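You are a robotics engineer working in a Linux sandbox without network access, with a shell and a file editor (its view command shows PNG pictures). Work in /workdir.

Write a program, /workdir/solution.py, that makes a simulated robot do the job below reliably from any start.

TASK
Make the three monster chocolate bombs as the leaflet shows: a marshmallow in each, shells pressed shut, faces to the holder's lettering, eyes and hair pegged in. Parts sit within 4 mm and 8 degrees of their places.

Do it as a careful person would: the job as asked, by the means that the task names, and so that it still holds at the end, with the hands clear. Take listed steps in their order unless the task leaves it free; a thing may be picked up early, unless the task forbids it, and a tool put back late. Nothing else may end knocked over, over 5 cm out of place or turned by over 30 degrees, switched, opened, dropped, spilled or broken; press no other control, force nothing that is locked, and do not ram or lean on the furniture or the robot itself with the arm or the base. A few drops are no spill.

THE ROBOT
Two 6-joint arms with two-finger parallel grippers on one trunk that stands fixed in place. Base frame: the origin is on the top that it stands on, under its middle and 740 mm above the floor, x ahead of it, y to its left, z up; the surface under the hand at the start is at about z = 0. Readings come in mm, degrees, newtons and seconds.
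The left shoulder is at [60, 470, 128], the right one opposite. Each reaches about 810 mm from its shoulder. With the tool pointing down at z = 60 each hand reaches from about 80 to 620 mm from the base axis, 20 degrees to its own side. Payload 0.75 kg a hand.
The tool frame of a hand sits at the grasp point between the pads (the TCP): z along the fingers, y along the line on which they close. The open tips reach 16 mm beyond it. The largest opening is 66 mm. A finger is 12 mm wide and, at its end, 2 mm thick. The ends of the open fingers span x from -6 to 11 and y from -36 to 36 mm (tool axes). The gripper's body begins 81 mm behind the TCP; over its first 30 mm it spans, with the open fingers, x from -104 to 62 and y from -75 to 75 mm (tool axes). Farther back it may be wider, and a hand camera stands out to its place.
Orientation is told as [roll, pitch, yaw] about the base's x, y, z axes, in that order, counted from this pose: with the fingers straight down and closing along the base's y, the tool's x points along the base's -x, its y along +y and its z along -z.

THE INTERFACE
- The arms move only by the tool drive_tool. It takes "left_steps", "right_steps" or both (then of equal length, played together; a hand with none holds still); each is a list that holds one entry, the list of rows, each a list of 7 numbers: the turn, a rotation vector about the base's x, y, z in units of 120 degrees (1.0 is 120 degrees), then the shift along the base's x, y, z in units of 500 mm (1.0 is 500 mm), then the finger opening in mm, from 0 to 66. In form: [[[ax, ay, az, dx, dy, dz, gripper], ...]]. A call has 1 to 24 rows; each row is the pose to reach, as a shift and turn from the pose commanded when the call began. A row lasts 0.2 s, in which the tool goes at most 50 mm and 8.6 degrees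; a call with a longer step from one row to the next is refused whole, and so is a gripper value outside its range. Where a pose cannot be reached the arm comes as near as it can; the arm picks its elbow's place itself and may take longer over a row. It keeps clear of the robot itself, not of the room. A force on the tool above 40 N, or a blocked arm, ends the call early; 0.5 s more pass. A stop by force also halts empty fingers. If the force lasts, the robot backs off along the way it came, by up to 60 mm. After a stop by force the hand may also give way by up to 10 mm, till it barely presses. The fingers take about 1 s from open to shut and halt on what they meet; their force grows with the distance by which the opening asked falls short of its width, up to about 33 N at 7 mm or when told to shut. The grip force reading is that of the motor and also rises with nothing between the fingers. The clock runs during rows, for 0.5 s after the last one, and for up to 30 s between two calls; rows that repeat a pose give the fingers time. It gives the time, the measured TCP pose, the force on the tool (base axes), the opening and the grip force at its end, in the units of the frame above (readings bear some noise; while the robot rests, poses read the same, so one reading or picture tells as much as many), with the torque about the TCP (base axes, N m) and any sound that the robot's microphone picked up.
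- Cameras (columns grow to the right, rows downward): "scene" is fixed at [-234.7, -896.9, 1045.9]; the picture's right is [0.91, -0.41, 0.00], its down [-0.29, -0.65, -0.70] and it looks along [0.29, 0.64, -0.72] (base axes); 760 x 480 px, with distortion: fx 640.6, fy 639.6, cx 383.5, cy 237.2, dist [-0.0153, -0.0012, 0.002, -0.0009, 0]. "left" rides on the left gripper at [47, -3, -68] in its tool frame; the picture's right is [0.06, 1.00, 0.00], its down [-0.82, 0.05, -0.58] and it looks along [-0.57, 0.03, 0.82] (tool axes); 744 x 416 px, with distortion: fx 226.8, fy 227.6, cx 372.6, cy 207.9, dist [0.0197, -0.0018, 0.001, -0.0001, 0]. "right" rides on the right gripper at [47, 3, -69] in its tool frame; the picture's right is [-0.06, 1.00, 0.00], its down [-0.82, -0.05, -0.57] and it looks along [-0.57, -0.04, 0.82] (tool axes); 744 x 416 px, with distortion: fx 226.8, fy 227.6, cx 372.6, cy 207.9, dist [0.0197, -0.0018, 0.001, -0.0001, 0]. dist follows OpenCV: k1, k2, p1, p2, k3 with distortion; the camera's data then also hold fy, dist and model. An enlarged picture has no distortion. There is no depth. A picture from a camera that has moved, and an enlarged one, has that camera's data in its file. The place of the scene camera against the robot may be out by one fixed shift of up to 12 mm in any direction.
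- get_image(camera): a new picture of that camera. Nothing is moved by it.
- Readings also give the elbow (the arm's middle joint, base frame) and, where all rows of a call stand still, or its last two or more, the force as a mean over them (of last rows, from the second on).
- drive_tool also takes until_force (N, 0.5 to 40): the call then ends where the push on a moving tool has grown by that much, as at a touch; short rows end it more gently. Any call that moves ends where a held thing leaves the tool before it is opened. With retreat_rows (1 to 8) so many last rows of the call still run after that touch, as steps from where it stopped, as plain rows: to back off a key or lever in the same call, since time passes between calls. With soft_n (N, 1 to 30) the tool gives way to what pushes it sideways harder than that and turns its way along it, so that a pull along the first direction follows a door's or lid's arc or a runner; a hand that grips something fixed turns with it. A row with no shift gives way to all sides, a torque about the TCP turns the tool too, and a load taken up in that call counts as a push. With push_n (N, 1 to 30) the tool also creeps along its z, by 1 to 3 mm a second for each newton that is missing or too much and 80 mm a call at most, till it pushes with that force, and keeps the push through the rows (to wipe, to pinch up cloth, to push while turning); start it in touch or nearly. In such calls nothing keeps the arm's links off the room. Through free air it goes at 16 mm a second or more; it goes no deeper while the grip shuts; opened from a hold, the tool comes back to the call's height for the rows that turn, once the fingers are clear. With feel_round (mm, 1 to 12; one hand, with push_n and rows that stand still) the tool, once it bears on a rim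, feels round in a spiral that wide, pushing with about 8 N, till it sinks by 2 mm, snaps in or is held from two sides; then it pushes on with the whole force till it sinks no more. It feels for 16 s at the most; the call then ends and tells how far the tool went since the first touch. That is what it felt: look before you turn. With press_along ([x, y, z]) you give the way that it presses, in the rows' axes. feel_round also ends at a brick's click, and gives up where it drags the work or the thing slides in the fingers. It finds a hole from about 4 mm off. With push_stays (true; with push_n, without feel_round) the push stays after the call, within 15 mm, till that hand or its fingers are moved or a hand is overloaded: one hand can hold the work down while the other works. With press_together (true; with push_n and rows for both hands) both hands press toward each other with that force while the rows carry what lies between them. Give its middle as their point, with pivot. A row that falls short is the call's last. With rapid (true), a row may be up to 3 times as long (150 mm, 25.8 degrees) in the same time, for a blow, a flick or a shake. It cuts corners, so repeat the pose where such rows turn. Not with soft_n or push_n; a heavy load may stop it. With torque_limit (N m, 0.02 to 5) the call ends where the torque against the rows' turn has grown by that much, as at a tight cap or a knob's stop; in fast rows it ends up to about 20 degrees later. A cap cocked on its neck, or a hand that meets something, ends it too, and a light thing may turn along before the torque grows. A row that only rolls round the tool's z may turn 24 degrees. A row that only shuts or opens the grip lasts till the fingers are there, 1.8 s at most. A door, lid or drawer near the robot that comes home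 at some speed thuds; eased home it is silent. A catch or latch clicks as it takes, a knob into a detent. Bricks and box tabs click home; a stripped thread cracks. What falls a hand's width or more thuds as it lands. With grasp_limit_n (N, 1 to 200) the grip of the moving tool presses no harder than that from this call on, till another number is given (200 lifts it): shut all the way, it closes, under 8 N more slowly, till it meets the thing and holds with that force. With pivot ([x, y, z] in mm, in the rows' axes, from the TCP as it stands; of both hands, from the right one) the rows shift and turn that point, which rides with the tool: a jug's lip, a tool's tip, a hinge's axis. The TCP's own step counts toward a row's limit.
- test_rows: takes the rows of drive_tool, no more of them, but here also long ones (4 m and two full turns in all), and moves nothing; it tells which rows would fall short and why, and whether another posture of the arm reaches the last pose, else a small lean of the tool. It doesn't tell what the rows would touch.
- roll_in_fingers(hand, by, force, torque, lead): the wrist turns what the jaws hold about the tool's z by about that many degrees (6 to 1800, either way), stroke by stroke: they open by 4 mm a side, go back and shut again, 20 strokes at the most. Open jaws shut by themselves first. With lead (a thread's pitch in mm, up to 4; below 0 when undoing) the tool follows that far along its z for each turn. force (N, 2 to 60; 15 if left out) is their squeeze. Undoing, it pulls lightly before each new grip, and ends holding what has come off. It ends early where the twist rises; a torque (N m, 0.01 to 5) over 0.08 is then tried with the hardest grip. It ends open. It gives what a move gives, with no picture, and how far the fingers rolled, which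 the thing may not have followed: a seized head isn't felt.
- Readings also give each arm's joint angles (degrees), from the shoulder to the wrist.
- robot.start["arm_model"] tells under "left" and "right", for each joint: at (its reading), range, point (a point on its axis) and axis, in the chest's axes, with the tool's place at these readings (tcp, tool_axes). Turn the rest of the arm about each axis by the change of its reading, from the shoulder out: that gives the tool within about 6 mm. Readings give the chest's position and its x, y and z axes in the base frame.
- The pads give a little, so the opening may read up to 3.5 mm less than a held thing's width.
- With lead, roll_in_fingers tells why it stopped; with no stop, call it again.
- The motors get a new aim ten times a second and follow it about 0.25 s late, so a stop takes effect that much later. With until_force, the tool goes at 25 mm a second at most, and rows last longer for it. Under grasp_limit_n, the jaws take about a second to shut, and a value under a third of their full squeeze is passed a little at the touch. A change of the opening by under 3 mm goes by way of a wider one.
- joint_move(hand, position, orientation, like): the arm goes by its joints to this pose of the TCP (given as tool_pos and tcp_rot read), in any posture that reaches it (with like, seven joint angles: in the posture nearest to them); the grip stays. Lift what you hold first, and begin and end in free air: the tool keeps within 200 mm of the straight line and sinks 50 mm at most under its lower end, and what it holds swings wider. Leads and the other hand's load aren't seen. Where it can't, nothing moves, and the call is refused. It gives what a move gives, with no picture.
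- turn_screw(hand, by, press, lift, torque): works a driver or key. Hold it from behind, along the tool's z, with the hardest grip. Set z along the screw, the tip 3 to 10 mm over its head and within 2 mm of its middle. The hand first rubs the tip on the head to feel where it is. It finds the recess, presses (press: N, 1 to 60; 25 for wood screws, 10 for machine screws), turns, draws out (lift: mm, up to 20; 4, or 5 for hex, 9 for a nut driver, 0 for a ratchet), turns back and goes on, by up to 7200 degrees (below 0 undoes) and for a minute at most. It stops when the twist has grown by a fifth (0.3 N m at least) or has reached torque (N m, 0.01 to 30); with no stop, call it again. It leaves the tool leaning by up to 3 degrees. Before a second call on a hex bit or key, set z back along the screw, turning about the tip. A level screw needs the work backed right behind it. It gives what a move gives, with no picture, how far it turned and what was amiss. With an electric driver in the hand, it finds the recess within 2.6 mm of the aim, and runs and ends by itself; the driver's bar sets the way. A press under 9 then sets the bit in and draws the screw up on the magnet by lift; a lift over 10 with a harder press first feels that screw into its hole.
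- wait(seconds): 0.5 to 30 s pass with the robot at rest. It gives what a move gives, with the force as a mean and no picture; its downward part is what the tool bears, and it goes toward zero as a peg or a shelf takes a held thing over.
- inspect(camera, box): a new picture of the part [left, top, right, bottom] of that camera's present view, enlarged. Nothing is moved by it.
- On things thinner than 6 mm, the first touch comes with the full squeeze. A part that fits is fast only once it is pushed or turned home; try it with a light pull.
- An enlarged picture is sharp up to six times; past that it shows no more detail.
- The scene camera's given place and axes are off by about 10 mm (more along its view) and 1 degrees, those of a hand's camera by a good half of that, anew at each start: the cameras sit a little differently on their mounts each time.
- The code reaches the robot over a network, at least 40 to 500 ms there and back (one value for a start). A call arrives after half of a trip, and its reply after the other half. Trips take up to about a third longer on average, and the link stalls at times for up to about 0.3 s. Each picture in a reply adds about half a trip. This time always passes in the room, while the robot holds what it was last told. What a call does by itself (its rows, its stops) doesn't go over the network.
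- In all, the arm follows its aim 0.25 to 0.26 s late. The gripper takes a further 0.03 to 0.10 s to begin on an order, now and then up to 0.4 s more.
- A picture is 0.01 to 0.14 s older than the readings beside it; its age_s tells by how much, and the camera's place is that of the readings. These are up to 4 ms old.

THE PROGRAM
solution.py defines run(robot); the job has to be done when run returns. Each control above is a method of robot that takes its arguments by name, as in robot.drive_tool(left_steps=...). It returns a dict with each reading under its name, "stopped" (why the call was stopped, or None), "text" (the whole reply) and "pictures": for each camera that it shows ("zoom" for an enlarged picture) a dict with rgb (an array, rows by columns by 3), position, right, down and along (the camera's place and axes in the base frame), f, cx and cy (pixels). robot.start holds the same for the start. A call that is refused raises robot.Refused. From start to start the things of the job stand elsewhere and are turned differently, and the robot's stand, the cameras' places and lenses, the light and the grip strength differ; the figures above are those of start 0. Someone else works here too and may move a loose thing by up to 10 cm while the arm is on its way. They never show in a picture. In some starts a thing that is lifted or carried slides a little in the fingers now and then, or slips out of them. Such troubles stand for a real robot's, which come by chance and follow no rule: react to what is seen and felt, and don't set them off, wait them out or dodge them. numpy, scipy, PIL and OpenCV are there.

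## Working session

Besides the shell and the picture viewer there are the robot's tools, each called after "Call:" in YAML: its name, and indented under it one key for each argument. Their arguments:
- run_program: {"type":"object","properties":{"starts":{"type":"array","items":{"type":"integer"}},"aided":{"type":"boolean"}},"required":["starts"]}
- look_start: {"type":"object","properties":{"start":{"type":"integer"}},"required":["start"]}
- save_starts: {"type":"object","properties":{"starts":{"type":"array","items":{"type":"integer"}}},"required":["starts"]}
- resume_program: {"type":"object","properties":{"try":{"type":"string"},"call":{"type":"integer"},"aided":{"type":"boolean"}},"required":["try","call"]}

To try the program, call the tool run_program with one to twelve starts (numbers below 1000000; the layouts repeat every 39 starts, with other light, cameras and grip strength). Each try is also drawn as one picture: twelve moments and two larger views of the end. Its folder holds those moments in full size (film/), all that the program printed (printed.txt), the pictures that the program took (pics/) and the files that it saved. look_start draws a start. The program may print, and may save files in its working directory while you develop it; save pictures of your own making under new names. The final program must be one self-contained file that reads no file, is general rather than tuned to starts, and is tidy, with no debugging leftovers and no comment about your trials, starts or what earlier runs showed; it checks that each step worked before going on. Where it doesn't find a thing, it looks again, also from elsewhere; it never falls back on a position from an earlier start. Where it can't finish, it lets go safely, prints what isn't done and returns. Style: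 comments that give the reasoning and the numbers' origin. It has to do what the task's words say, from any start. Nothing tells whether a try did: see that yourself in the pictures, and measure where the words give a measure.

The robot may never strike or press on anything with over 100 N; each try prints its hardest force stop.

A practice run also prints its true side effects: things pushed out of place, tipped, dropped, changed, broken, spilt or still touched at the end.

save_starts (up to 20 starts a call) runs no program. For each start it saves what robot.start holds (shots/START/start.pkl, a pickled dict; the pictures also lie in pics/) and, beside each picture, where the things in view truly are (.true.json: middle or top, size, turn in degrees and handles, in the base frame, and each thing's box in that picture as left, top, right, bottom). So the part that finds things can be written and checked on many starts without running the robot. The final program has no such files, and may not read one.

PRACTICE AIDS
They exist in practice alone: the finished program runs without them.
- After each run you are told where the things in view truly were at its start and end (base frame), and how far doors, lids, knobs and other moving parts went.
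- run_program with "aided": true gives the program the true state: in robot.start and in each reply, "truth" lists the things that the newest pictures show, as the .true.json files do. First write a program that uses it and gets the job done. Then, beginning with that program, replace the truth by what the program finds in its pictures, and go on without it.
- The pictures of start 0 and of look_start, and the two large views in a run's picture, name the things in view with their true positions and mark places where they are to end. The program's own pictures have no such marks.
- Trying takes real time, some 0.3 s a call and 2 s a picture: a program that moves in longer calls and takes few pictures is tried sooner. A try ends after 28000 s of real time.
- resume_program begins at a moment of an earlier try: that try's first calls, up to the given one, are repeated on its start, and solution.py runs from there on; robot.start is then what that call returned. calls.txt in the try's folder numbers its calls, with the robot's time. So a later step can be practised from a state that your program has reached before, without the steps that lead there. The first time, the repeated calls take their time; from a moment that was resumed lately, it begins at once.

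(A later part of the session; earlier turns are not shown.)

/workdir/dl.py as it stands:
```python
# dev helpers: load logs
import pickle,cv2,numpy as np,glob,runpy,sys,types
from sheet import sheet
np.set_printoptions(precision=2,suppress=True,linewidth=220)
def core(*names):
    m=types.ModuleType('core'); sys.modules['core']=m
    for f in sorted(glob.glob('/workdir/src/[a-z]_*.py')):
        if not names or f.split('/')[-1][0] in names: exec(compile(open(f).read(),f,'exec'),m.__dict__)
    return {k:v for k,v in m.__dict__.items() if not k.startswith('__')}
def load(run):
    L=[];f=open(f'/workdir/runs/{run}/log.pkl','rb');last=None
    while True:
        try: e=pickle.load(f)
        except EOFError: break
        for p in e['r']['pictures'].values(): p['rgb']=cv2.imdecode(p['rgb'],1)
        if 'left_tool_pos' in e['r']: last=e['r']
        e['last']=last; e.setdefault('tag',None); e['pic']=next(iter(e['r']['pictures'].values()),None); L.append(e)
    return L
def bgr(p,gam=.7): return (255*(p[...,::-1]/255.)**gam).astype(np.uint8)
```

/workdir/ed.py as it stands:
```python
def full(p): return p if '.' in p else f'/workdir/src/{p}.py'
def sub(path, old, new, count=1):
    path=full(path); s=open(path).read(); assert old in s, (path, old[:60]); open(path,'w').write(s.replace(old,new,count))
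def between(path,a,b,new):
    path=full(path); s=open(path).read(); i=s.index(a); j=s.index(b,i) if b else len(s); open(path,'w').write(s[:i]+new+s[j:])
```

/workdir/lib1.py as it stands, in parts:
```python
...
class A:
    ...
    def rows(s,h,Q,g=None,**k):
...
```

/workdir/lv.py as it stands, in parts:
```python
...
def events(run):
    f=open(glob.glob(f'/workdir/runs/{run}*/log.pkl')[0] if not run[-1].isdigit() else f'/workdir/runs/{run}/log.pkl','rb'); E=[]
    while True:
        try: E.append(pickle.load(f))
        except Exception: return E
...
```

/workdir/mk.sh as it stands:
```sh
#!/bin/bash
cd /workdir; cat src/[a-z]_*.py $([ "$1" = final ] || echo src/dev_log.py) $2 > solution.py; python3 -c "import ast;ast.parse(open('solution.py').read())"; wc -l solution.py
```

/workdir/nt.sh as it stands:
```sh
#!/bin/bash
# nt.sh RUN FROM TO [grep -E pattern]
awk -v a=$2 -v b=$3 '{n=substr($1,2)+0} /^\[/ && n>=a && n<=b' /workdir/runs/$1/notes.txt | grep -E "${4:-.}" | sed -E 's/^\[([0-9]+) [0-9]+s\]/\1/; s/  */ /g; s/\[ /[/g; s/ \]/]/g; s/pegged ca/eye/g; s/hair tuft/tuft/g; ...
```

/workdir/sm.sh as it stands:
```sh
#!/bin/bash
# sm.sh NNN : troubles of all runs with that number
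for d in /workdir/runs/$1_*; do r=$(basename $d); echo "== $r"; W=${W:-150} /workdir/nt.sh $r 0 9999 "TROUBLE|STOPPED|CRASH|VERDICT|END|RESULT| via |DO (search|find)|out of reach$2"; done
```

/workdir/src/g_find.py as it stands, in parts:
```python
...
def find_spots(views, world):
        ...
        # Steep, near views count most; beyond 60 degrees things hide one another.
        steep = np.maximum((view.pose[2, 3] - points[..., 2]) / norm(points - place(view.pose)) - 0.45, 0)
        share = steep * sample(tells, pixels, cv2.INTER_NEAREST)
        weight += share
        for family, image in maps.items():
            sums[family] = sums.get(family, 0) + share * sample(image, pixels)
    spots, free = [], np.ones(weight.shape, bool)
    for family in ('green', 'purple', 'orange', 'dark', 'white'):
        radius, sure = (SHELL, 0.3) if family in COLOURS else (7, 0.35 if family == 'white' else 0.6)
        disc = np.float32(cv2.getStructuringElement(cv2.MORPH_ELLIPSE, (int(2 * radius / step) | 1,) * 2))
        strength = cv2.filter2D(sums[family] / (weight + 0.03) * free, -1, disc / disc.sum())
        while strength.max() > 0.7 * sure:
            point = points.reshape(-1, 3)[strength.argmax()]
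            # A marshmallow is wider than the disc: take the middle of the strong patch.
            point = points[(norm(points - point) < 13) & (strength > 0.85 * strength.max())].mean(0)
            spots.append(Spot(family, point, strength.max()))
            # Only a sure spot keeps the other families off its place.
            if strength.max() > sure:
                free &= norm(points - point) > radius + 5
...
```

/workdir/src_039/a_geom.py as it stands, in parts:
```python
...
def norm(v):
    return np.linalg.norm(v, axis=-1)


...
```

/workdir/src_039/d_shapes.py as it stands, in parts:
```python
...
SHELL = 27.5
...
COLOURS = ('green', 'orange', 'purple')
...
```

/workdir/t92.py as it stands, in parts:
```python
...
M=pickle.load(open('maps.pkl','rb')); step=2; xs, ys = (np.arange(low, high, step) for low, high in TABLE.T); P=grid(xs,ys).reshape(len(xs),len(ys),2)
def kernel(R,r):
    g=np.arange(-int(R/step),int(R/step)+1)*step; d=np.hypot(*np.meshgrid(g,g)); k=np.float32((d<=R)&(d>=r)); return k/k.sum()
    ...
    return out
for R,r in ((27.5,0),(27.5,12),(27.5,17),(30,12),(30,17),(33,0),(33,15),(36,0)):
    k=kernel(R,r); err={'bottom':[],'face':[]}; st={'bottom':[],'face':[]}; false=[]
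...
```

```bash
cd /workdir && cat > e8.py <<'E'
from ed import *
sub('g_find', """        radius, sure = (SHELL, 0.3) if family in COLOURS else (7, 0.35 if family == 'white' else 0.6)
        disc = np.float32(cv2.getStructuringElement(cv2.MORPH_ELLIPSE, (int(2 * radius / step) | 1,) * 2))
""", """        # A bottom shell shows its colour only in a ring round the cocoa.
        radius, hollow, sure = (SHELL, 17, 0.35) if family in COLOURS else (6.5, 0, 0.35 if family == 'white' else 0.6)
        away = np.hypot(*np.meshgrid(*[np.arange(-28, 29, step)] * 2))
        disc = np.float32((hollow <= away) & (away <= radius))
""")
E
python3 e8.py; ./mk.sh; cat > t93.py <<'E'
from t92 import *
k=kernel(6.5,0); rows=[]
for run,(maps,found,z,w) in M.items():
    for fam,names in (('white',('eye','marsh')),('dark',('hair',))):
        s=cv2.filter2D(np.float32(maps[fam]),-1,k); cnt=0
        for n,name,p in found:
            if name.startswith(names):
                cnt+=1
                if cnt>(9 if fam=='white' else 3): break
                near=norm(P-p[:2])<9; rows.append((round(float(s[near].max()),2),run,n,name,p.round().tolist(),float(w[near].mean())))
for r in sorted(rows)[:34]: print(*r)
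E
sed -i 's/^for R,r in ((27.5,0)/if __name__=="__main__":\n  pass\nfor R,r in () if __name__!="__main__" else ((27.5,0)/' t92.py; python3 t93.py
```

```text
2352 solution.py
0.0 032_start30 579 hair tuft [173.0, -329.0, 19.0] 1.0908203125
0.0 033_start62 337 hair tuft [369.0, -35.0, 24.0] 4.96875
0.0 038_start95 610 hair tuft [418.0, -201.0, 23.0] 2.564453125
0.0 039_start105 556 eye [164.0, -175.0, 21.0] 3.23046875
0.0 039_start108 270 marshmallow [419.0, -207.0, 22.0] 2.244140625
0.0 039_start112 599 hair tuft [331.0, -332.0, 20.0] 1.41015625
0.29 031_start27 159 eye [137.0, 4.0, 22.0] 5.33203125
0.29 031_start58 133 eye [468.0, -242.0, 22.0] 1.705078125
0.34 038_start104 137 eye [119.0, 78.0, 9.0] 3.830078125
0.34 039_start105 86 eye [124.0, 13.0, 9.0] 5.1953125
0.36 038_start97 130 eye [467.0, -243.0, 22.0] 1.9814453125
0.38 031_start24 84 eye [134.0, 30.0, 21.0] 4.08984375
0.39 032_start24 84 eye [134.0, 31.0, 20.0] 4.05859375
0.39 032_start35 83 eye [120.0, -25.0, 8.0] 4.6328125
0.39 033_start63 85 eye [133.0, 31.0, 21.0] 5.41015625
0.39 033_start66 134 eye [124.0, 12.0, 9.0] 5.20703125
0.41 032_start27 120 eye [124.0, 12.0, 8.0] 5.296875
0.41 039_start102 84 eye [134.0, 30.0, 21.0] 4.13671875
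0.43 031_start58 113 eye [130.0, -280.0, 8.0] 1.23046875
0.43 038_start109 96 eye [468.0, -152.0, 22.0] 2.353515625
0.43 038_start95 95 eye [118.0, 88.0, 9.0] 3.25390625
0.43 039_start105 102 eye [123.0, -152.0, 9.0] 2.84765625
0.44 038_start97 136 eye [129.0, -281.0, 9.0] 1.1748046875
0.45 033_start63 120 eye [457.0, -348.0, 21.0] 1.4580078125
0.46 039_start107 127 eye [462.0, -303.0, 21.0] 1.6943359375
0.47 033_start66 129 eye [122.0, -153.0, 9.0] 2.9609375
0.47 034_start91 105 eye [118.0, -26.0, 9.0] 5.21484375
0.47 038_start100 98 eye [117.0, -118.0, 9.0] 2.9140625
0.47 038_start93 115 eye [459.0, -264.0, 21.0] 1.908203125
0.48 038_start109 118 eye [121.0, -17.0, 8.0] 4.21875
0.49 032_start27 108 eye [123.0, -153.0, 8.0] 3.10546875
0.49 033_start74 85 eye [120.0, -25.0, 9.0] 4.62109375
0.5 031_start27 122 eye [124.0, -154.0, 8.0] 3.109375
0.5 038_start109 134 eye [485.0, -301.0, 9.0] 1.5244140625
```

Call:
run_program:
  starts: [113,114,115,116,117,118,119,120,121,122]
  aided: true

```text
start 113: the program ran to its end; ended at 1125 s after 612 calls; force stops 0; side effects: none; picture: runs/040_start113/film.png
truly, at the start (base frame, mm): case holder middle [290.0, 8.0, 26.0], turned -90.0 degrees; green bottom shell middle [187.0, 56.0, 24.0], turned 14.0 degrees; large marshmallow middle [359.0, -202.0, 22.0], turned -145.0 degrees; pegged candy eye middle [119.0, -23.0, 9.0], turned 89.0 degrees; pegged candy eye middle [330.0, -157.0, 21.0], turned 21.0 degrees; hair tuft middle [285.0, -310.0, 24.0], turned 134.0 degrees; orange bottom shell middle [404.0, 142.0, 24.0], turned -156.0 degrees; large marshmallow middle [377.0, 78.0, 22.0], turned -92.0 degrees; pegged candy eye middle [485.0, -331.0, 9.0], turned -169.0 degrees; pegged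 candy eye middle [217.0, -349.0, 21.0], turned 17.0 degrees; hair tuft middle [403.0, -123.0, 24.0], turned -53.0 degrees; purple bottom shell middle [105.0, 243.0, 12.0], turned 169.0 degrees; large marshmallow middle [203.0, -152.0, 22.0], turned 126.0 degrees; pegged candy eye middle [352.0, -332.0, 21.0], turned 85.0 degrees; pegged candy eye middle [391.0, -7.0, 21.0], turned -138.0 degrees; hair tuft middle [418.0, -45.0, 24.0], turned -176.0 degrees
truly, at the end (base frame, mm): case holder middle [290.0, 8.0, 26.0], turned -90.0 degrees; green bottom shell middle [289.0, 92.0, 38.0], turned 14.0 degrees; pegged candy eye middle [285.0, 101.0, 78.0], turned 27.0 degrees; pegged candy eye middle [285.0, -2.0, 78.0], turned -97.0 degrees; hair tuft middle [302.0, -76.0, 81.0], turned -132.0 degrees; orange bottom shell middle [289.0, 7.0, 38.0], turned -155.0 degrees; pegged candy eye middle [285.0, -85.0, 78.0], turned -71.0 degrees; pegged candy eye middle [285.0, -66.0, 78.0], turned -77.0 degrees; hair tuft middle [302.0, 7.0, 81.0], turned 49.0 degrees; purple bottom shell middle [289.0, -76.0, 38.0], turned -143.0 degrees; pegged candy eye middle [284.0, 17.0, 78.0], turned 58.0 degrees; pegged candy eye middle [286.0, 82.0, 78.0], turned 18.0 degrees; hair tuft middle [303.0, 92.0, 81.0], turned 98.0 degrees; green face shell middle [290.0, 92.0, 60.0], turned -90.0 degrees; orange face shell middle [289.0, 7.0, 60.0], turned -90.0 degrees; purple face shell middle [289.0, -76.0, 60.0], turned -90.0 degrees
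All three bombs are made.
VERDICT off (86.0, 'marsh') tilt 0 yaws [2, 1, -1] unseen 0 troubles 0

start 114: the program ran to its end; ended at 1268 s after 654 calls; force stops 0; side effects: none; picture: runs/040_start114/film.png
truly, at the start (base frame, mm): case holder middle [357.0, -11.0, 26.0], turned 100.0 degrees; green bottom shell middle [422.0, 281.0, 24.0], turned 169.0 degrees; large marshmallow middle [461.0, -250.0, 22.0], turned -143.0 degrees; pegged candy eye middle [141.0, -311.0, 21.0], turned -24.0 degrees; hair tuft middle [80.0, -4.0, 7.0], turned 131.0 degrees; orange bottom shell middle [106.0, 92.0, 12.0], turned 152.0 degrees; large marshmallow middle [114.0, -221.0, 11.0], turned -90.0 degrees; pegged candy eye middle [170.0, -168.0, 21.0], turned 120.0 degrees; pegged candy eye middle [171.0, -228.0, 21.0], turned 57.0 degrees; hair tuft middle [111.0, -132.0, 12.0], turned -55.0 degrees; purple bottom shell middle [297.0, 193.0, 24.0], turned 60.0 degrees; large marshmallow middle [443.0, -350.0, 22.0], turned 75.0 degrees; pegged candy eye middle [106.0, 29.0, 9.0], turned 7.0 degrees; pegged candy eye middle [460.0, -18.0, 21.0], turned 17.0 degrees; hair tuft middle [200.0, -332.0, 24.0], turned 45.0 degrees; green face shell middle [404.0, 364.0, 29.0], turned 139.0 degrees
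truly, at the end (base frame, mm): case holder middle [357.0, -11.0, 26.0], turned 100.0 degrees; green bottom shell middle [372.0, -95.0, 38.0], turned 113.0 degrees; pegged candy eye middle [377.0, -104.0, 78.0], turned 28.0 degrees; pegged candy eye middle [349.0, 65.0, 78.0], turned 140.0 degrees; hair tuft middle [330.0, 72.0, 81.0], turned 91.0 degrees; orange bottom shell middle [358.0, -10.0, 38.0], turned 153.0 degrees; pegged candy eye middle [374.0, -85.0, 78.0], turned 147.0 degrees; pegged candy eye middle [345.0, 84.0, 78.0], turned -157.0 degrees; hair tuft middle [358.0, -96.0, 81.0], turned 174.0 degrees; pegged candy eye middle [361.0, 0.0, 78.0], turned 102.0 degrees; pegged candy eye middle [364.0, -18.0, 78.0], turned 92.0 degrees; hair tuft middle [345.0, -12.0, 81.0], turned 141.0 degrees; green face shell middle [372.0, -95.0, 60.0], turned 97.0 degrees; orange face shell middle [358.0, -10.0, 60.0], turned 100.0 degrees; purple face shell middle [343.0, 74.0, 60.0], turned 101.0 degrees
All three bombs are made.
VERDICT off (2.0, 'eye') tilt 0 yaws [-3, 0, 0] unseen 3 troubles 2

start 115: the program ran to its end; ended at 1038 s after 601 calls; force stops 0; side effects: none; picture: runs/040_start115/film.png
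truly, at the start (base frame, mm): case holder middle [240.0, 8.0, 26.0], turned -90.0 degrees; green bottom shell middle [89.0, -81.0, 24.0], turned -152.0 degrees; large marshmallow middle [392.0, 8.0, 22.0], turned 108.0 degrees; pegged candy eye middle [263.0, -149.0, 21.0], turned 149.0 degrees; pegged candy eye middle [318.0, -16.0, 21.0], turned 134.0 degrees; hair tuft middle [95.0, -259.0, 24.0], turned 74.0 degrees; orange bottom shell middle [362.0, 134.0, 24.0], turned -56.0 degrees; large marshmallow middle [404.0, -109.0, 22.0], turned 157.0 degrees; pegged candy eye middle [327.0, -337.0, 21.0], turned -79.0 degrees; pegged candy eye middle [245.0, -333.0, 21.0], turned 145.0 degrees; hair tuft middle [429.0, -237.0, 12.0], turned 179.0 degrees; purple bottom shell middle [89.0, 144.0, 24.0], turned -67.0 degrees; large marshmallow middle [118.0, -297.0, 22.0], turned -15.0 degrees; pegged candy eye middle [153.0, -38.0, 21.0], turned -9.0 degrees; pegged candy eye middle [159.0, -117.0, 21.0], turned -111.0 degrees; hair tuft middle [270.0, -377.0, 24.0], turned 30.0 degrees
truly, at the end (base frame, mm): case holder middle [240.0, 8.0, 26.0], turned -90.0 degrees; green bottom shell middle [239.0, 92.0, 38.0], turned -153.0 degrees; pegged candy eye middle [237.0, -87.0, 78.0], turned 103.0 degrees; pegged candy eye middle [235.0, 101.0, 78.0], turned 99.0 degrees; hair tuft middle [253.0, 91.0, 81.0], turned -11.0 degrees; orange bottom shell middle [240.0, 8.0, 38.0], turned -52.0 degrees; pegged candy eye middle [237.0, -68.0, 78.0], turned -133.0 degrees; pegged candy eye middle [236.0, 17.0, 78.0], turned 62.0 degrees; hair tuft middle [254.0, 8.0, 81.0], turned 173.0 degrees; purple bottom shell middle [241.0, -77.0, 38.0], turned 58.0 degrees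; pegged candy eye middle [235.0, 83.0, 78.0], turned 15.0 degrees; pegged candy eye middle [236.0, -2.0, 78.0], turned -93.0 degrees; hair tuft middle [255.0, -77.0, 81.0], turned 96.0 degrees; green face shell middle [239.0, 92.0, 60.0], turned -91.0 degrees; orange face shell middle [240.0, 8.0, 60.0], turned -90.0 degrees; purple face shell middle [241.0, -77.0, 60.0], turned -91.0 degrees
All three bombs are made.
VERDICT off (2.0, 'tuft') tilt 0 yaws [-2, 1, 1] unseen 3 troubles 0

start 116: the program ran to its end; ended at 1343 s after 662 calls; force stops 0; side effects: none; picture: runs/040_start116/film.png
truly, at the start (base frame, mm): case holder middle [240.0, 8.0, 26.0], turned -90.0 degrees; green bottom shell middle [99.0, -4.0, 24.0], turned -48.0 degrees; large marshmallow middle [178.0, -342.0, 22.0], turned 26.0 degrees; pegged candy eye middle [355.0, -195.0, 21.0], turned -158.0 degrees; pegged candy eye middle [350.0, 48.0, 21.0], turned 60.0 degrees; hair tuft middle [290.0, -316.0, 24.0], turned -51.0 degrees; orange bottom shell middle [56.0, 236.0, 12.0], turned -112.0 degrees; large marshmallow middle [345.0, -373.0, 22.0], turned 52.0 degrees; pegged candy eye middle [96.0, -343.0, 21.0], turned 156.0 degrees; pegged candy eye middle [391.0, -142.0, 21.0], turned 92.0 degrees; hair tuft middle [293.0, -355.0, 24.0], turned -115.0 degrees; purple bottom shell middle [91.0, 130.0, 24.0], turned 168.0 degrees; large marshmallow middle [107.0, -175.0, 22.0], turned -89.0 degrees; pegged candy eye middle [86.0, -222.0, 21.0], turned -2.0 degrees; pegged candy eye middle [241.0, -147.0, 21.0], turned 126.0 degrees; hair tuft middle [125.0, -69.0, 24.0], turned -150.0 degrees
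truly, at the end (base frame, mm): case holder middle [202.0, 5.0, 26.0], turned -90.0 degrees; green bottom shell middle [202.0, 91.0, 38.0], turned -39.0 degrees; pegged candy eye middle [198.0, 100.0, 78.0], turned -119.0 degrees; pegged candy eye middle [198.0, 81.0, 78.0], turned 94.0 degrees; hair tuft middle [215.0, 5.0, 81.0], turned 53.0 degrees; orange bottom shell middle [202.0, 5.0, 38.0], turned -112.0 degrees; large marshmallow middle [201.0, 5.0, 45.0], turned 60.0 degrees; pegged candy eye middle [198.0, 15.0, 78.0], turned -151.0 degrees; pegged candy eye middle [199.0, -90.0, 78.0], turned 54.0 degrees; hair tuft middle [216.0, -80.0, 81.0], turned -17.0 degrees; purple bottom shell middle [203.0, -80.0, 38.0], turned -115.0 degrees; large marshmallow middle [204.0, -80.0, 45.0], turned -83.0 degrees; pegged candy eye middle [198.0, -4.0, 78.0], turned 20.0 degrees; pegged candy eye middle [198.0, -71.0, 78.0], turned -147.0 degrees; hair tuft middle [215.0, 91.0, 81.0], turned -98.0 degrees; green face shell middle [202.0, 91.0, 60.0], turned -90.0 degrees
All three bombs are made.
VERDICT off (85.0, 'marsh') tilt 0 yaws [1, -1, 2] unseen 0 troubles 2

start 117: the program ran to its end; ended at 1064 s after 623 calls; force stops 0; side effects: none; picture: runs/040_start117/film.png
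truly, at the start (base frame, mm): case holder middle [229.0, 24.0, 26.0], turned 57.0 degrees; green bottom shell middle [104.0, 269.0, 12.0], turned 124.0 degrees; large marshmallow middle [430.0, 8.0, 22.0], turned 68.0 degrees; pegged candy eye middle [438.0, -52.0, 21.0], turned -71.0 degrees; pegged candy eye middle [417.0, -323.0, 21.0], turned -25.0 degrees; hair tuft middle [436.0, -191.0, 24.0], turned 165.0 degrees; orange bottom shell middle [207.0, 236.0, 24.0], turned -179.0 degrees; pegged candy eye middle [284.0, -465.0, 6.0], turned 28.0 degrees; pegged candy eye middle [209.0, -354.0, 21.0], turned -116.0 degrees; hair tuft middle [277.0, -309.0, 24.0], turned 57.0 degrees; purple bottom shell middle [400.0, 395.0, 24.0], turned 53.0 degrees; large marshmallow middle [343.0, -330.0, 22.0], turned -158.0 degrees; pegged candy eye middle [320.0, -380.0, 21.0], turned 92.0 degrees; hair tuft middle [350.0, -367.0, 24.0], turned -159.0 degrees; green face shell middle [420.0, 265.0, 29.0], turned 89.0 degrees; orange face shell middle [206.0, 354.0, 29.0], turned 58.0 degrees
truly, at the end (base frame, mm): case holder middle [229.0, 24.0, 26.0], turned 57.0 degrees; green bottom shell middle [181.0, -48.0, 38.0], turned 119.0 degrees; pegged candy eye middle [274.0, 87.0, 78.0], turned 1.0 degrees; pegged candy eye middle [190.0, -42.0, 78.0], turned -82.0 degrees; hair tuft middle [170.0, -40.0, 81.0], turned -174.0 degrees; orange bottom shell middle [230.0, 25.0, 38.0], turned 179.0 degrees; pegged candy eye middle [284.0, 103.0, 78.0], turned -23.0 degrees; pegged candy eye middle [228.0, 16.0, 78.0], turned -65.0 degrees; hair tuft middle [264.0, 104.0, 81.0], turned -92.0 degrees; purple bottom shell middle [276.0, 97.0, 38.0], turned 60.0 degrees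; pegged candy eye middle [238.0, 31.0, 78.0], turned 12.0 degrees; pegged candy eye middle [179.0, -57.0, 78.0], turned -51.0 degrees; hair tuft middle [218.0, 33.0, 81.0], turned 30.0 degrees; green face shell middle [181.0, -48.0, 60.0], turned 54.0 degrees; orange face shell middle [230.0, 25.0, 60.0], turned 57.0 degrees; purple face shell middle [276.0, 97.0, 60.0], turned 58.0 degrees
All three bombs are made.
VERDICT off (2.8, 'marsh') tilt 0 yaws [-2, 0, 2] unseen 0 troubles 0

start 118: the program ran to its end; ended at 1122 s after 637 calls; force stops 0; side effects: none; picture: runs/040_start118/film.png
truly, at the start (base frame, mm): case holder middle [328.0, 23.0, 26.0], turned 18.0 degrees; green bottom shell middle [122.0, 154.0, 18.0], turned -110.0 degrees; large marshmallow middle [491.0, -230.0, 10.0], turned 41.0 degrees; pegged candy eye middle [184.0, -222.0, 21.0], turned 175.0 degrees; pegged candy eye middle [328.0, -335.0, 21.0], turned -85.0 degrees; hair tuft middle [366.0, -90.0, 24.0], turned 80.0 degrees; orange bottom shell middle [314.0, 292.0, 24.0], turned -34.0 degrees; large marshmallow middle [274.0, -116.0, 22.0], turned -154.0 degrees; pegged candy eye middle [455.0, -172.0, 21.0], turned 120.0 degrees; pegged candy eye middle [350.0, -154.0, 21.0], turned 13.0 degrees; hair tuft middle [149.0, -249.0, 24.0], turned 58.0 degrees; purple bottom shell middle [301.0, 391.0, 24.0], turned 13.0 degrees; large marshmallow middle [459.0, -352.0, 22.0], turned -52.0 degrees; pegged candy eye middle [156.0, 10.0, 21.0], turned -53.0 degrees; hair tuft middle [146.0, -136.0, 24.0], turned 63.0 degrees; green face shell middle [428.0, 380.0, 29.0], turned -168.0 degrees
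truly, at the end (base frame, mm): case holder middle [328.0, 23.0, 26.0], turned 18.0 degrees; green bottom shell middle [246.0, -4.0, 38.0], turned -118.0 degrees; pegged candy eye middle [320.0, 17.0, 78.0], turned -179.0 degrees; pegged candy eye middle [238.0, -10.0, 78.0], turned -119.0 degrees; hair tuft middle [323.0, 36.0, 81.0], turned 81.0 degrees; orange bottom shell middle [328.0, 24.0, 38.0], turned -31.0 degrees; pegged candy eye middle [400.0, 41.0, 78.0], turned 83.0 degrees; pegged candy eye middle [256.0, -5.0, 78.0], turned 69.0 degrees; hair tuft middle [242.0, 9.0, 81.0], turned 24.0 degrees; purple bottom shell middle [408.0, 48.0, 38.0], turned 18.0 degrees; pegged candy eye middle [418.0, 48.0, 78.0], turned -96.0 degrees; pegged candy eye middle [338.0, 23.0, 78.0], turned -51.0 degrees; hair tuft middle [403.0, 61.0, 81.0], turned 96.0 degrees; green face shell middle [246.0, -4.0, 60.0], turned 16.0 degrees; orange face shell middle [328.0, 24.0, 60.0], turned 19.0 degrees; purple face shell middle [408.0, 48.0, 60.0], turned 20.0 degrees
All three bombs are made.
VERDICT off (167.6, 'marsh') tilt 0 yaws [-2, 1, 3] unseen 0 troubles 1

start 119: the program ran to its end; ended at 1086 s after 591 calls; force stops 0; side effects: none; picture: runs/040_start119/film.png
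truly, at the start (base frame, mm): case holder middle [334.0, -12.0, 26.0], turned 78.0 degrees; green bottom shell middle [334.0, 176.0, 24.0], turned -169.0 degrees; large marshmallow middle [110.0, -88.0, 11.0], turned -87.0 degrees; pegged candy eye middle [372.0, -349.0, 21.0], turned 100.0 degrees; pegged candy eye middle [408.0, -474.0, 8.0], turned 131.0 degrees; hair tuft middle [448.0, -110.0, 24.0], turned -137.0 degrees; orange bottom shell middle [425.0, 213.0, 24.0], turned -26.0 degrees; large marshmallow middle [210.0, -63.0, 22.0], turned 45.0 degrees; pegged candy eye middle [439.0, -215.0, 21.0], turned 12.0 degrees; pegged candy eye middle [189.0, 30.0, 21.0], turned 62.0 degrees; hair tuft middle [199.0, -323.0, 24.0], turned 121.0 degrees; purple bottom shell middle [108.0, 273.0, 12.0], turned 95.0 degrees; large marshmallow middle [160.0, -310.0, 22.0], turned -57.0 degrees; pegged candy eye middle [211.0, -143.0, 21.0], turned -161.0 degrees; pegged candy eye middle [480.0, -297.0, 9.0], turned 17.0 degrees; hair tuft middle [362.0, -187.0, 19.0], turned -88.0 degrees
truly, at the end (base frame, mm): case holder middle [334.0, -12.0, 26.0], turned 78.0 degrees; green bottom shell middle [317.0, -95.0, 38.0], turned 137.0 degrees; pegged candy eye middle [335.0, -23.0, 78.0], turned 89.0 degrees; pegged candy eye middle [352.0, 60.0, 78.0], turned -167.0 degrees; hair tuft middle [303.0, -94.0, 81.0], turned -149.0 degrees; orange bottom shell middle [333.0, -13.0, 38.0], turned -40.0 degrees; pegged candy eye middle [322.0, -86.0, 78.0], turned 175.0 degrees; pegged candy eye middle [356.0, 79.0, 78.0], turned 50.0 degrees; hair tuft middle [319.0, -10.0, 81.0], turned -69.0 degrees; purple bottom shell middle [350.0, 71.0, 38.0], turned 99.0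 degrees; pegged candy eye middle [319.0, -105.0, 78.0], turned -50.0 degrees; pegged candy eye middle [339.0, -4.0, 78.0], turned 89.0 degrees; hair tuft middle [337.0, 73.0, 81.0], turned -132.0 degrees; green face shell middle [317.0, -95.0, 60.0], turned 81.0 degrees; orange face shell middle [333.0, -13.0, 60.0], turned 79.0 degrees; purple face shell middle [350.0, 71.0, 60.0], turned 79.0 degrees
All three bombs are made.
VERDICT off (2.2, 'tuft') tilt 0 yaws [5, 1, 0] unseen 3 troubles 0

start 120: the program ran to its end; ended at 1298 s after 634 calls; force stops 0; side effects: none; picture: runs/040_start120/film.png
truly, at the start (base frame, mm): case holder middle [313.0, -13.0, 26.0], turned -95.0 degrees; green bottom shell middle [167.0, -2.0, 24.0], turned -88.0 degrees; large marshmallow middle [170.0, -343.0, 22.0], turned 23.0 degrees; pegged candy eye middle [230.0, -13.0, 21.0], turned 69.0 degrees; pegged candy eye middle [397.0, -109.0, 21.0], turned 131.0 degrees; hair tuft middle [179.0, -247.0, 24.0], turned -94.0 degrees; orange bottom shell middle [323.0, 190.0, 24.0], turned -50.0 degrees; large marshmallow middle [154.0, -159.0, 22.0], turned 179.0 degrees; pegged candy eye middle [252.0, -446.0, 7.0], turned 3.0 degrees; pegged candy eye middle [403.0, -30.0, 21.0], turned 143.0 degrees; hair tuft middle [107.0, -58.0, 12.0], turned 34.0 degrees; purple bottom shell middle [155.0, 172.0, 24.0], turned 143.0 degrees; large marshmallow middle [455.0, -146.0, 22.0], turned 151.0 degrees; pegged candy eye middle [321.0, -154.0, 21.0], turned -147.0 degrees; pegged candy eye middle [192.0, -303.0, 21.0], turned 36.0 degrees; hair tuft middle [478.0, -339.0, 12.0], turned 110.0 degrees
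truly, at the end (base frame, mm): case holder middle [313.0, -13.0, 26.0], turned -95.0 degrees; pegged candy eye middle [314.0, 63.0, 78.0], turned 110.0 degrees; pegged candy eye middle [310.0, -5.0, 78.0], turned 113.0 degrees; hair tuft middle [327.0, -16.0, 81.0], turned -39.0 degrees; orange bottom shell middle [313.0, -14.0, 38.0], turned -50.0 degrees; pegged candy eye middle [300.0, -106.0, 78.0], turned -67.0 degrees; pegged candy eye middle [316.0, 82.0, 78.0], turned 146.0 degrees; hair tuft middle [332.0, 72.0, 81.0], turned 19.0 degrees; purple bottom shell middle [304.0, -97.0, 38.0], turned 147.0 degrees; pegged candy eye middle [301.0, -88.0, 78.0], turned 141.0 degrees; pegged candy eye middle [308.0, -23.0, 78.0], turned 82.0 degrees; hair tuft middle [318.0, -98.0, 81.0], turned -55.0 degrees; green face shell middle [319.0, 72.0, 60.0], turned -94.0 degrees; orange face shell middle [313.0, -14.0, 60.0], turned -96.0 degrees; purple face shell middle [304.0, -97.0, 60.0], turned -93.0 degrees
All three bombs are made.
VERDICT off (2.1, 'tuft') tilt 0 yaws [1, -1, 2] unseen 3 troubles 1

start 121: the program ran to its end; ended at 1100 s after 647 calls; force stops 0; side effects: none; picture: runs/040_start121/film.png
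truly, at the start (base frame, mm): case holder middle [290.0, 8.0, 26.0], turned -90.0 degrees; green bottom shell middle [455.0, 369.0, 24.0], turned -115.0 degrees; large marshmallow middle [386.0, -237.0, 22.0], turned 104.0 degrees; pegged candy eye middle [198.0, -139.0, 21.0], turned 35.0 degrees; pegged candy eye middle [177.0, 26.0, 21.0], turned 100.0 degrees; hair tuft middle [147.0, -71.0, 24.0], turned 29.0 degrees; orange bottom shell middle [414.0, 26.0, 24.0], turned 36.0 degrees; large marshmallow middle [315.0, -318.0, 22.0], turned 81.0 degrees; pegged candy eye middle [221.0, -365.0, 21.0], turned 179.0 degrees; pegged candy eye middle [442.0, -239.0, 21.0], turned 132.0 degrees; hair tuft middle [165.0, -108.0, 24.0], turned -175.0 degrees; purple bottom shell middle [381.0, 284.0, 24.0], turned 173.0 degrees; large marshmallow middle [392.0, -127.0, 22.0], turned 43.0 degrees; pegged candy eye middle [425.0, -46.0, 21.0], turned 45.0 degrees; pegged candy eye middle [378.0, -284.0, 21.0], turned -21.0 degrees; hair tuft middle [123.0, -244.0, 12.0], turned 156.0 degrees
truly, at the end (base frame, mm): case holder middle [290.0, 8.0, 26.0], turned -90.0 degrees; green bottom shell middle [290.0, 95.0, 38.0], turned -114.0 degrees; pegged candy eye middle [285.0, -2.0, 78.0], turned 125.0 degrees; pegged candy eye middle [286.0, 105.0, 78.0], turned -175.0 degrees; hair tuft middle [303.0, 94.0, 81.0], turned -114.0 degrees; orange bottom shell middle [289.0, 7.0, 38.0], turned 22.0 degrees; pegged candy eye middle [285.0, 86.0, 78.0], turned 63.0 degrees; pegged candy eye middle [286.0, -85.0, 78.0], turned 96.0 degrees; hair tuft middle [302.0, 7.0, 81.0], turned -144.0 degrees; purple bottom shell middle [290.0, -76.0, 38.0], turned -145.0 degrees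; pegged candy eye middle [286.0, -67.0, 78.0], turned -24.0 degrees; pegged candy eye middle [285.0, 17.0, 78.0], turned -107.0 degrees; hair tuft middle [304.0, -76.0, 81.0], turned -37.0 degrees; green face shell middle [290.0, 95.0, 60.0], turned -92.0 degrees; orange face shell middle [289.0, 7.0, 60.0], turned -92.0 degrees; purple face shell middle [290.0, -76.0, 60.0], turned -90.0 degrees
All three bombs are made.
VERDICT off (2.6, 'eye') tilt 0 yaws [-4, -1, 0] unseen 3 troubles 0

start 122: the program ran to its end; ended at 1147 s after 575 calls; force stops 0; side effects: none; picture: runs/040_start122/film.png
truly, at the start (base frame, mm): case holder middle [290.0, 8.0, 26.0], turned -90.0 degrees; green bottom shell middle [181.0, 285.0, 24.0], turned 159.0 degrees; large marshmallow middle [204.0, -7.0, 22.0], turned -67.0 degrees; pegged candy eye middle [191.0, 71.0, 21.0], turned -88.0 degrees; pegged candy eye middle [194.0, -310.0, 21.0], turned 32.0 degrees; hair tuft middle [406.0, -275.0, 24.0], turned 43.0 degrees; orange bottom shell middle [430.0, 239.0, 24.0], turned -64.0 degrees; large marshmallow middle [421.0, -48.0, 22.0], turned -40.0 degrees; pegged candy eye middle [321.0, -336.0, 21.0], turned -62.0 degrees; pegged candy eye middle [136.0, -130.0, 21.0], turned -106.0 degrees; hair tuft middle [195.0, -119.0, 24.0], turned 9.0 degrees; purple bottom shell middle [148.0, 135.0, 24.0], turned 85.0 degrees; large marshmallow middle [374.0, -152.0, 22.0], turned 132.0 degrees; pegged candy eye middle [412.0, -365.0, 21.0], turned -120.0 degrees; pegged candy eye middle [126.0, -221.0, 9.0], turned -147.0 degrees; hair tuft middle [65.0, -272.0, 7.0], turned 83.0 degrees
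truly, at the end (base frame, mm): case holder middle [290.0, 8.0, 26.0], turned -90.0 degrees; green bottom shell middle [291.0, 92.0, 38.0], turned 165.0 degrees; pegged candy eye middle [287.0, 102.0, 78.0], turned -177.0 degrees; pegged candy eye middle [287.0, -67.0, 78.0], turned 99.0 degrees; hair tuft middle [302.0, 7.0, 81.0], turned 104.0 degrees; orange bottom shell middle [289.0, 7.0, 38.0], turned -63.0 degrees; pegged candy eye middle [287.0, -86.0, 78.0], turned 27.0 degrees; pegged candy eye middle [286.0, 83.0, 78.0], turned -108.0 degrees; hair tuft middle [304.0, 92.0, 81.0], turned -125.0 degrees; purple bottom shell middle [291.0, -76.0, 38.0], turned -34.0 degrees; pegged candy eye middle [285.0, -2.0, 78.0], turned 5.0 degrees; pegged candy eye middle [284.0, 17.0, 78.0], turned 143.0 degrees; hair tuft middle [304.0, -77.0, 81.0], turned -72.0 degrees; green face shell middle [291.0, 92.0, 60.0], turned -92.0 degrees; orange face shell middle [289.0, 7.0, 60.0], turned -90.0 degrees; purple face shell middle [291.0, -76.0, 60.0], turned -91.0 degrees
All three bombs are made.
VERDICT off (1.8, 'eye') tilt 0 yaws [-2, 1, -1] unseen 3 troubles 0
```

```bash
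cd /workdir && ./sm.sh 040 | grep -v -E "RESULT|END|VERDICT"; cp -r src src_040
```

```text
== 040_start113
584 DO find_slab
== 040_start114
191 TROUBLE the mm is no longer where it was
370 TROUBLE the eye is not in the fingers as it was
622 DO find_slab
== 040_start115
573 DO find_slab
== 040_start116
167 TROUBLE the place for the gB is not as it was
175 DO find_slab
457 TROUBLE the eye is not in the fingers as it was
517 PLAN eye [241 -148 21] tilt 180 cost 12.7 right lean 45 via [352.2 -4.1 19.4] tilt 90.0@90 yaw 90 2.0s
636 DO find_slab
== 040_start117
539 PLAN tuft [285 -307 23] tilt 0 cost 12.7 right lean 52 via [387.8 -13.4 19.4] tilt 90.0@180 yaw 180 1.7s
586 DO find_slab
== 040_start118
313 TROUBLE the mm has moved in its shell
610 DO find_slab
== 040_start119
551 DO find_slab
== 040_start120
458 PLAN eye [325 -151 21] tilt 180 cost 13.1 right lean 45 via [428.8 -332.6 19.4] tilt 90.0@-90 yaw -90 2.3s
461 TROUBLE the eye is no longer where it was
474 PLAN eye [380 -173 21] tilt 180 cost 13 right lean 45 via [184.5 27.7 19.4] tilt 90.0@135 yaw 135 2.1s
521 PLAN tuft [110 -58 11] tilt 180 cost 13.5 left lean 45 via [189.6 183.7 19.3] tilt 90.0@180 yaw 180 4.4s
618 DO find_slab
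== 040_start121
249 DO find_slab
255 DO search_seats
259 DO search_all
631 DO find_slab
== 040_start122
557 DO find_slab
```

```bash
cd /workdir && cat t76.py; W=170 ./nt.sh 040_start118 300 335 | head -30
```

```text
# offsets of marshmallows from their bottom shells, from the truth in the logs: first and last seen
from lv import *
rows=[]
for d in sorted(glob.glob('runs/03[1-9]*')):
    E=events(d[5:]); seen={}
    for e in E:
        if e['what']=='view' and e.get('truth') and e['state']['seats']:
            T=e['truth']
            for b in [t for t in T if 'bottom' in t['name'] and abs(t['centre'][2]-38)<2]:
                for m in [t for t in T if 'marsh' in t['name'] and abs(t['centre'][2]-45)<3 and norm(np.subtract(t['centre'],b['centre'])[:2])<15]:
                    k=COLOURS.index(b['name'].split()[0])
                    if e['state']['seats'][3+k] is not None: seen.setdefault(k,[]).append((e['n'],norm(np.subtract(m['centre'],b['centre'])[:2]),m.get('tilt')))
    print(d[5:],*['%.1f>%.1f(%d,t%s)'%(v[0][1],v[-1][1],v[-1][0],v[-1][2]) for k,v in sorted(seen.items())])
300 descend 3 miss [0.3 -0 0.4] rot 0.3 F [0 0 0]
303 TEXT ['heard: snap']
303 bear 12 miss [-0 -0.3 1.1] gap 1.4 0>0.4/2 0>0.0/3 3>-1.1/5 SNAP
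304 PLAN pF [280 170 29] tilt 1 cost 0.3 left lean 1 to goal [402 47.5 49.7] tilt 0.1@-99 yaw -72 0.2s
306 truth
306 follow pF 0.81 ok moved [0 -0.2 -0.6 -0.4 -0.1 0.2] [280.7 169.5 16.8] tilt 1.3@-173 yaw -16
309 descend 3 miss [0.1 -0.2 0.5] rot 0.1 F [1 -1 6]
310 grip 52.4
313 truth mm[408 46 45] t0 y-161; pB[408 47 38] t0 y14;
313 hold pF 0.73 ok gap 52.2 moved [0.3 -0.2 0.2 -0.2 0.7 -1.1] [425.2 33.4 85.5] tilt 0.6@19 yaw -73
313 base pB 0.89 ok moved [-0 0.6 0.7 -0.1 0.1 0] [402 48.2 27] tilt 0.1@55 yaw -72
313 follow mm 0.46 BAD moved [1.5 -1 1.9 -0.2 -0.9 -0] [403.1 46.7 37.9] tilt 0.9@166 yaw -72
313 TROUBLE the mm has moved in its shell
313 DO put_back
314 grip 52.2
319 descend 3 miss [0.6 0.3 -0.2] rot 0.6 F [0 1 3]
323 truth
323 id p [280 169 25] 1 pF/2:0.83 pF^/149:0.19 pF^/171:0.19
323 -> pF [279.4 171.4 28.6] tilt 1.7@178 yaw -17
325 truth mm[408 46 45] t0 y-161; pB[408 47 38] t0 y14;
325 id white [402 48 45] 1 mm/0:0.89 mm/117:0.76 eye/38:0.44
327 truth mm[408 46 45] t0 y-161; pB[408 47 38] t0 y14;
327 id white [402 48 45] 2 mm/0:0.93 mm/88:0.54 eye/127:0.28
327 -> mm [402.9 47.1 46] tilt 0.0@-116 yaw 2
327 PLAN pF [279 171 29] tilt 2 cost 0.6 left lean 2 to goal [402 48.2 50] tilt 0.1@55 yaw -72 0.2s
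329 truth
329 follow pF 0.85 ok moved [-0.3 -0 0.4 -0.2 -0 0.3] [279.5 171.3 17.3] tilt 1.8@173 yaw -17
332 descend 3 miss [0.6 -1 0.3] rot 0.6 F [0 1 2]
333 grip 52.1
```

```bash
cd /workdir && sed -i "s#glob.glob('runs/03\[1-9\]\*')#glob.glob(sys.argv[1])#" t76.py && python3 t76.py 'runs/03[89]*' && python3 t76.py 'runs/040*'; python3 lv.py 040_start118 313 325 327
```

```text
038_start100 1.0>2.0(626,t0) 1.0>0.0(626,t0) 0.0>1.0(626,t0)
038_start103 1.0>1.0(671,t0) 1.0>1.0(671,t0) 1.0>1.0(545,t0)
038_start104 1.0>1.0(659,t0) 1.0>2.2(659,t0) 1.0>0.0(659,t0)
038_start109 0.0>0.0(605,t0) 1.0>1.4(605,t0) 1.0>1.0(605,t0)
038_start93 1.0>1.0(614,t0) 1.0>1.0(614,t0) 2.0>1.4(614,t0)
038_start94 1.0>2.0(697,t0) 1.0>1.0(697,t0) 0.0>1.0(697,t0)
038_start95 1.0>1.0(760,t0) 1.4>2.0(760,t0) 2.0>1.0(760,t0)
038_start96 1.4>1.4(797,t0) 0.0>1.0(797,t0) 0.0>1.0(797,t180)
038_start97 1.4>1.0(653,t0) 1.4>2.2(653,t0) 1.4>1.0(653,t0)
038_start98 2.2>1.4(615,t0) 1.4>1.0(615,t0) 1.4>1.0(615,t0)
039_start101 1.0>1.0(665,t0) 0.0>1.4(665,t0) 0.0>1.0(665,t0)
039_start102 1.0>2.2(582,t0) 1.4>2.0(582,t0) 1.0>1.0(582,t0)
039_start105 1.0>1.0(735,t0) 0.0>1.4(735,t0) 1.4>1.0(584,t0)
039_start106 0.0>2.0(596,t0) 1.0>2.0(596,t0) 1.0>0.0(596,t0)
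039_start107 1.0>1.4(602,t0) 1.4>1.4(602,t0) 1.0>1.0(456,t0)
039_start108 1.0>1.4(641,t0) 1.4>1.0(641,t0) 0.0>1.4(641,t0)
039_start110 1.0>1.4(750,t0) 1.4>1.0(750,t0) 1.0>2.2(750,t0)
039_start111 0.0>1.0(633,t0) 0.0>1.4(633,t0) 0.0>1.0(633,t0)
039_start112 1.0>1.4(660,t0) 1.4>2.2(660,t0) 1.4>1.4(660,t0)
039_start99 1.0>1.0(606,t0) 1.4>1.0(606,t0) 1.0>1.0(606,t0)
040_start113 1.0>1.0(610,t0) 0.0>1.0(610,t0) 0.0>1.4(610,t0)
040_start114 1.0>1.0(652,t0) 0.0>0.0(622,t0) 2.2>2.0(652,t0)
040_start115 1.4>3.0(599,t0) 1.0>0.0(599,t0) 2.2>1.0(599,t0)
040_start116 0.0>1.0(660,t0) 1.0>1.0(660,t0) 0.0>1.0(660,t0)
040_start117 1.4>1.0(621,t0) 0.0>0.0(621,t0) 1.4>1.0(621,t0)
040_start118 1.0>2.2(634,t0) 2.2>1.0(634,t0) 1.0>1.4(634,t0)
040_start119 1.0>2.2(589,t0) 1.0>1.4(589,t0) 1.4>3.2(589,t180)
040_start120 0.0>0.0(632,t0) 0.0>0.0(632,t0) 1.4>1.0(632,t0)
040_start121 1.0>0.0(645,t0) 1.4>2.2(645,t0) 0.0>2.2(645,t0)
040_start122 1.0>3.2(573,t0) 1.0>1.0(573,t0) 0.0>1.4(573,t0)
```

View /workdir/v/s1.png

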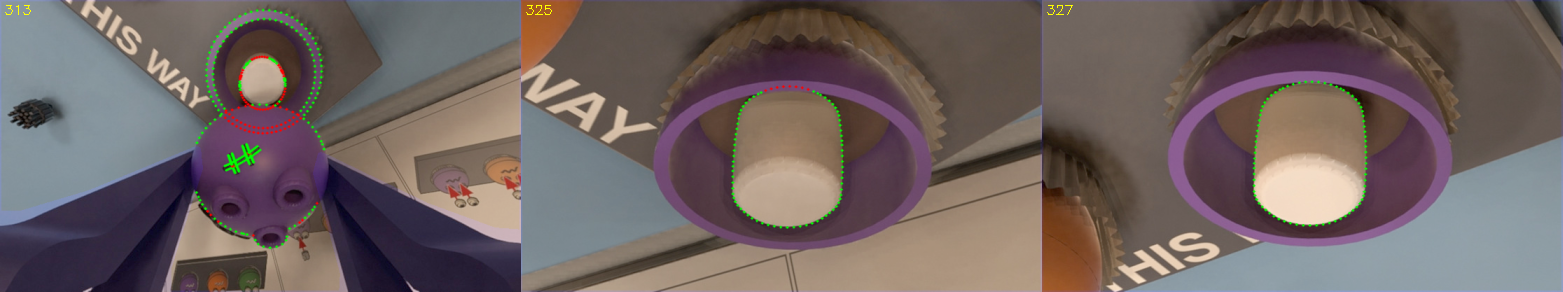

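```bash
cd /workdir && cat > t94.py <<'E'
from lv import *
for run,k in (('040_start115',0),('040_start119',2),('040_start122',0),('040_start121',2),('039_start106',0),('038_start104',1)):
    E=events(run); last=None; print(run,COLOURS[k])
    plan=''
    for e in E:
        if e['what']=='view' and e.get('truth') and e['state']['seats']:
            T=e['truth']; S=e['state']['seats']
            b=[t for t in T if COLOURS[k]+' bottom' in t['name'] and abs(t['centre'][2]-38)<4]
            if not b: continue
            b=b[0]; m=[t for t in T if 'marsh' in t['name'] and abs(t['centre'][2]-45)<4 and norm(np.subtract(t['centre'],b['centre'])[:2])<15]
            if not m: continue
            m=m[0]; now=(tuple(b['centre']),tuple(m['centre']),b.get('tilt'),b['yaw'],m['yaw'])
            if now!=last: print('  ',e['n'],'seats filled',sum(s is not None for s in S),'held',bool(e['state']['held']),*now,np.subtract(m['centre'],b['centre'])[:2])
            last=now
E
python3 t94.py
```

```text
040_start115 green
   210 seats filled 3 held False (241.0, 93.0, 38.0) (240.0, 94.0, 45.0) 0 -153.0 115.0 [-1.  1.]
   267 seats filled 6 held False (241.0, 93.0, 38.0) (240.0, 96.0, 45.0) 0 -154.0 115.0 [-1.  3.]
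   279 seats filled 7 held False (241.0, 93.0, 38.0) (240.0, 96.0, 45.0) 0 -153.0 115.0 [-1.  3.]
   369 seats filled 9 held False (240.0, 93.0, 38.0) (240.0, 96.0, 45.0) 0 -155.0 113.0 [0. 3.]
   393 seats filled 10 held False (240.0, 92.0, 38.0) (239.0, 95.0, 45.0) 0 -154.0 114.0 [-1.  3.]
   520 seats filled 15 held False (239.0, 92.0, 38.0) (239.0, 95.0, 45.0) 0 -153.0 115.0 [0. 3.]
040_start119 purple
   238 seats filled 5 held False (350.0, 70.0, 38.0) (349.0, 69.0, 45.0) 0 95.0 -23.0 [-1. -1.]
   322 seats filled 8 held False (351.0, 70.0, 38.0) (348.0, 69.0, 45.0) 0 98.0 -20.0 [-3. -1.]
   453 seats filled 13 held False (351.0, 69.0, 38.0) (348.0, 69.0, 45.0) 0 98.0 -20.0 [-3.  0.]
   477 seats filled 14 held False (351.0, 70.0, 38.0) (348.0, 70.0, 45.0) 0 99.0 -20.0 [-3.  0.]
   551 seats filled 17 held False (350.0, 70.0, 38.0) (347.0, 69.0, 45.0) 0 103.0 -16.0 [-3. -1.]
   589 seats filled 18 held False (350.0, 71.0, 38.0) (347.0, 70.0, 45.0) 0 99.0 -19.0 [-3. -1.]
040_start122 green
   203 seats filled 3 held False (290.0, 92.0, 38.0) (291.0, 92.0, 45.0) 0 162.0 -70.0 [1. 0.]
   261 seats filled 6 held False (290.0, 91.0, 38.0) (290.0, 94.0, 45.0) 0 163.0 -68.0 [0. 3.]
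   272 seats filled 7 held False (291.0, 92.0, 38.0) (290.0, 94.0, 45.0) 0 163.0 -68.0 [-1.  2.]
   359 seats filled 9 held False (291.0, 93.0, 38.0) (290.0, 95.0, 45.0) 0 163.0 -67.0 [-1.  2.]
   384 seats filled 10 held False (291.0, 92.0, 38.0) (291.0, 94.0, 45.0) 0 163.0 -68.0 [0. 2.]
   504 seats filled 15 held False (291.0, 92.0, 38.0) (290.0, 95.0, 45.0) 0 165.0 -66.0 [-1.  3.]
040_start121 purple
   310 seats filled 5 held False (290.0, -75.0, 38.0) (290.0, -74.0, 45.0) 0 -144.0 41.0 [0. 1.]
   326 seats filled 5 held False (290.0, -75.0, 38.0) (290.0, -75.0, 45.0) 0 -144.0 43.0 [0. 0.]
   403 seats filled 8 held False (289.0, -77.0, 38.0) (291.0, -76.0, 45.0) 0 -144.0 43.0 [2. 1.]
   413 seats filled 9 held False (289.0, -77.0, 38.0) (292.0, -76.0, 45.0) 0 -144.0 43.0 [3. 1.]
   528 seats filled 13 held False (290.0, -76.0, 38.0) (292.0, -75.0, 45.0) 0 -145.0 42.0 [2. 1.]
   552 seats filled 14 held False (290.0, -76.0, 38.0) (292.0, -76.0, 45.0) 0 -146.0 41.0 [2. 0.]
   631 seats filled 17 held False (290.0, -76.0, 38.0) (292.0, -75.0, 45.0) 0 -145.0 42.0 [2. 1.]
039_start106 green
   207 seats filled 3 held False (340.0, 94.0, 38.0) (340.0, 94.0, 45.0) 0 94.0 -174.0 [0. 0.]
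   266 seats filled 6 held False (341.0, 93.0, 38.0) (340.0, 93.0, 45.0) 0 95.0 -173.0 [-1.  0.]
   277 seats filled 7 held False (340.0, 95.0, 38.0) (339.0, 95.0, 45.0) 0 95.0 -173.0 [-1.  0.]
   366 seats filled 9 held False (339.0, 95.0, 38.0) (338.0, 95.0, 45.0) 0 93.0 -175.0 [-1.  0.]
   388 seats filled 10 held False (339.0, 94.0, 38.0) (338.0, 94.0, 45.0) 0 94.0 -174.0 [-1.  0.]
   520 seats filled 15 held False (339.0, 94.0, 38.0) (337.0, 94.0, 45.0) 0 94.0 -174.0 [-2.  0.]
038_start104 orange
   224 seats filled 4 held False (291.0, 9.0, 38.0) (292.0, 9.0, 45.0) 0 -135.0 39.0 [1. 0.]
   295 seats filled 7 held False (291.0, 7.0, 38.0) (292.0, 10.0, 45.0) 0 -132.0 44.0 [1. 3.]
   309 seats filled 8 held False (291.0, 7.0, 38.0) (291.0, 9.0, 45.0) 0 -132.0 44.0 [0. 2.]
   411 seats filled 11 held False (291.0, 7.0, 38.0) (292.0, 10.0, 45.0) 0 -132.0 44.0 [1. 3.]
   434 seats filled 12 held False (290.0, 6.0, 38.0) (291.0, 9.0, 45.0) 0 -132.0 44.0 [1. 3.]
   571 seats filled 16 held True (289.0, 7.0, 38.0) (290.0, 10.0, 45.0) 0 -132.0 44.0 [1. 3.]
   603 seats filled 16 held False (290.0, 7.0, 38.0) (291.0, 9.0, 45.0) 0 -133.0 43.0 [1. 2.]
```

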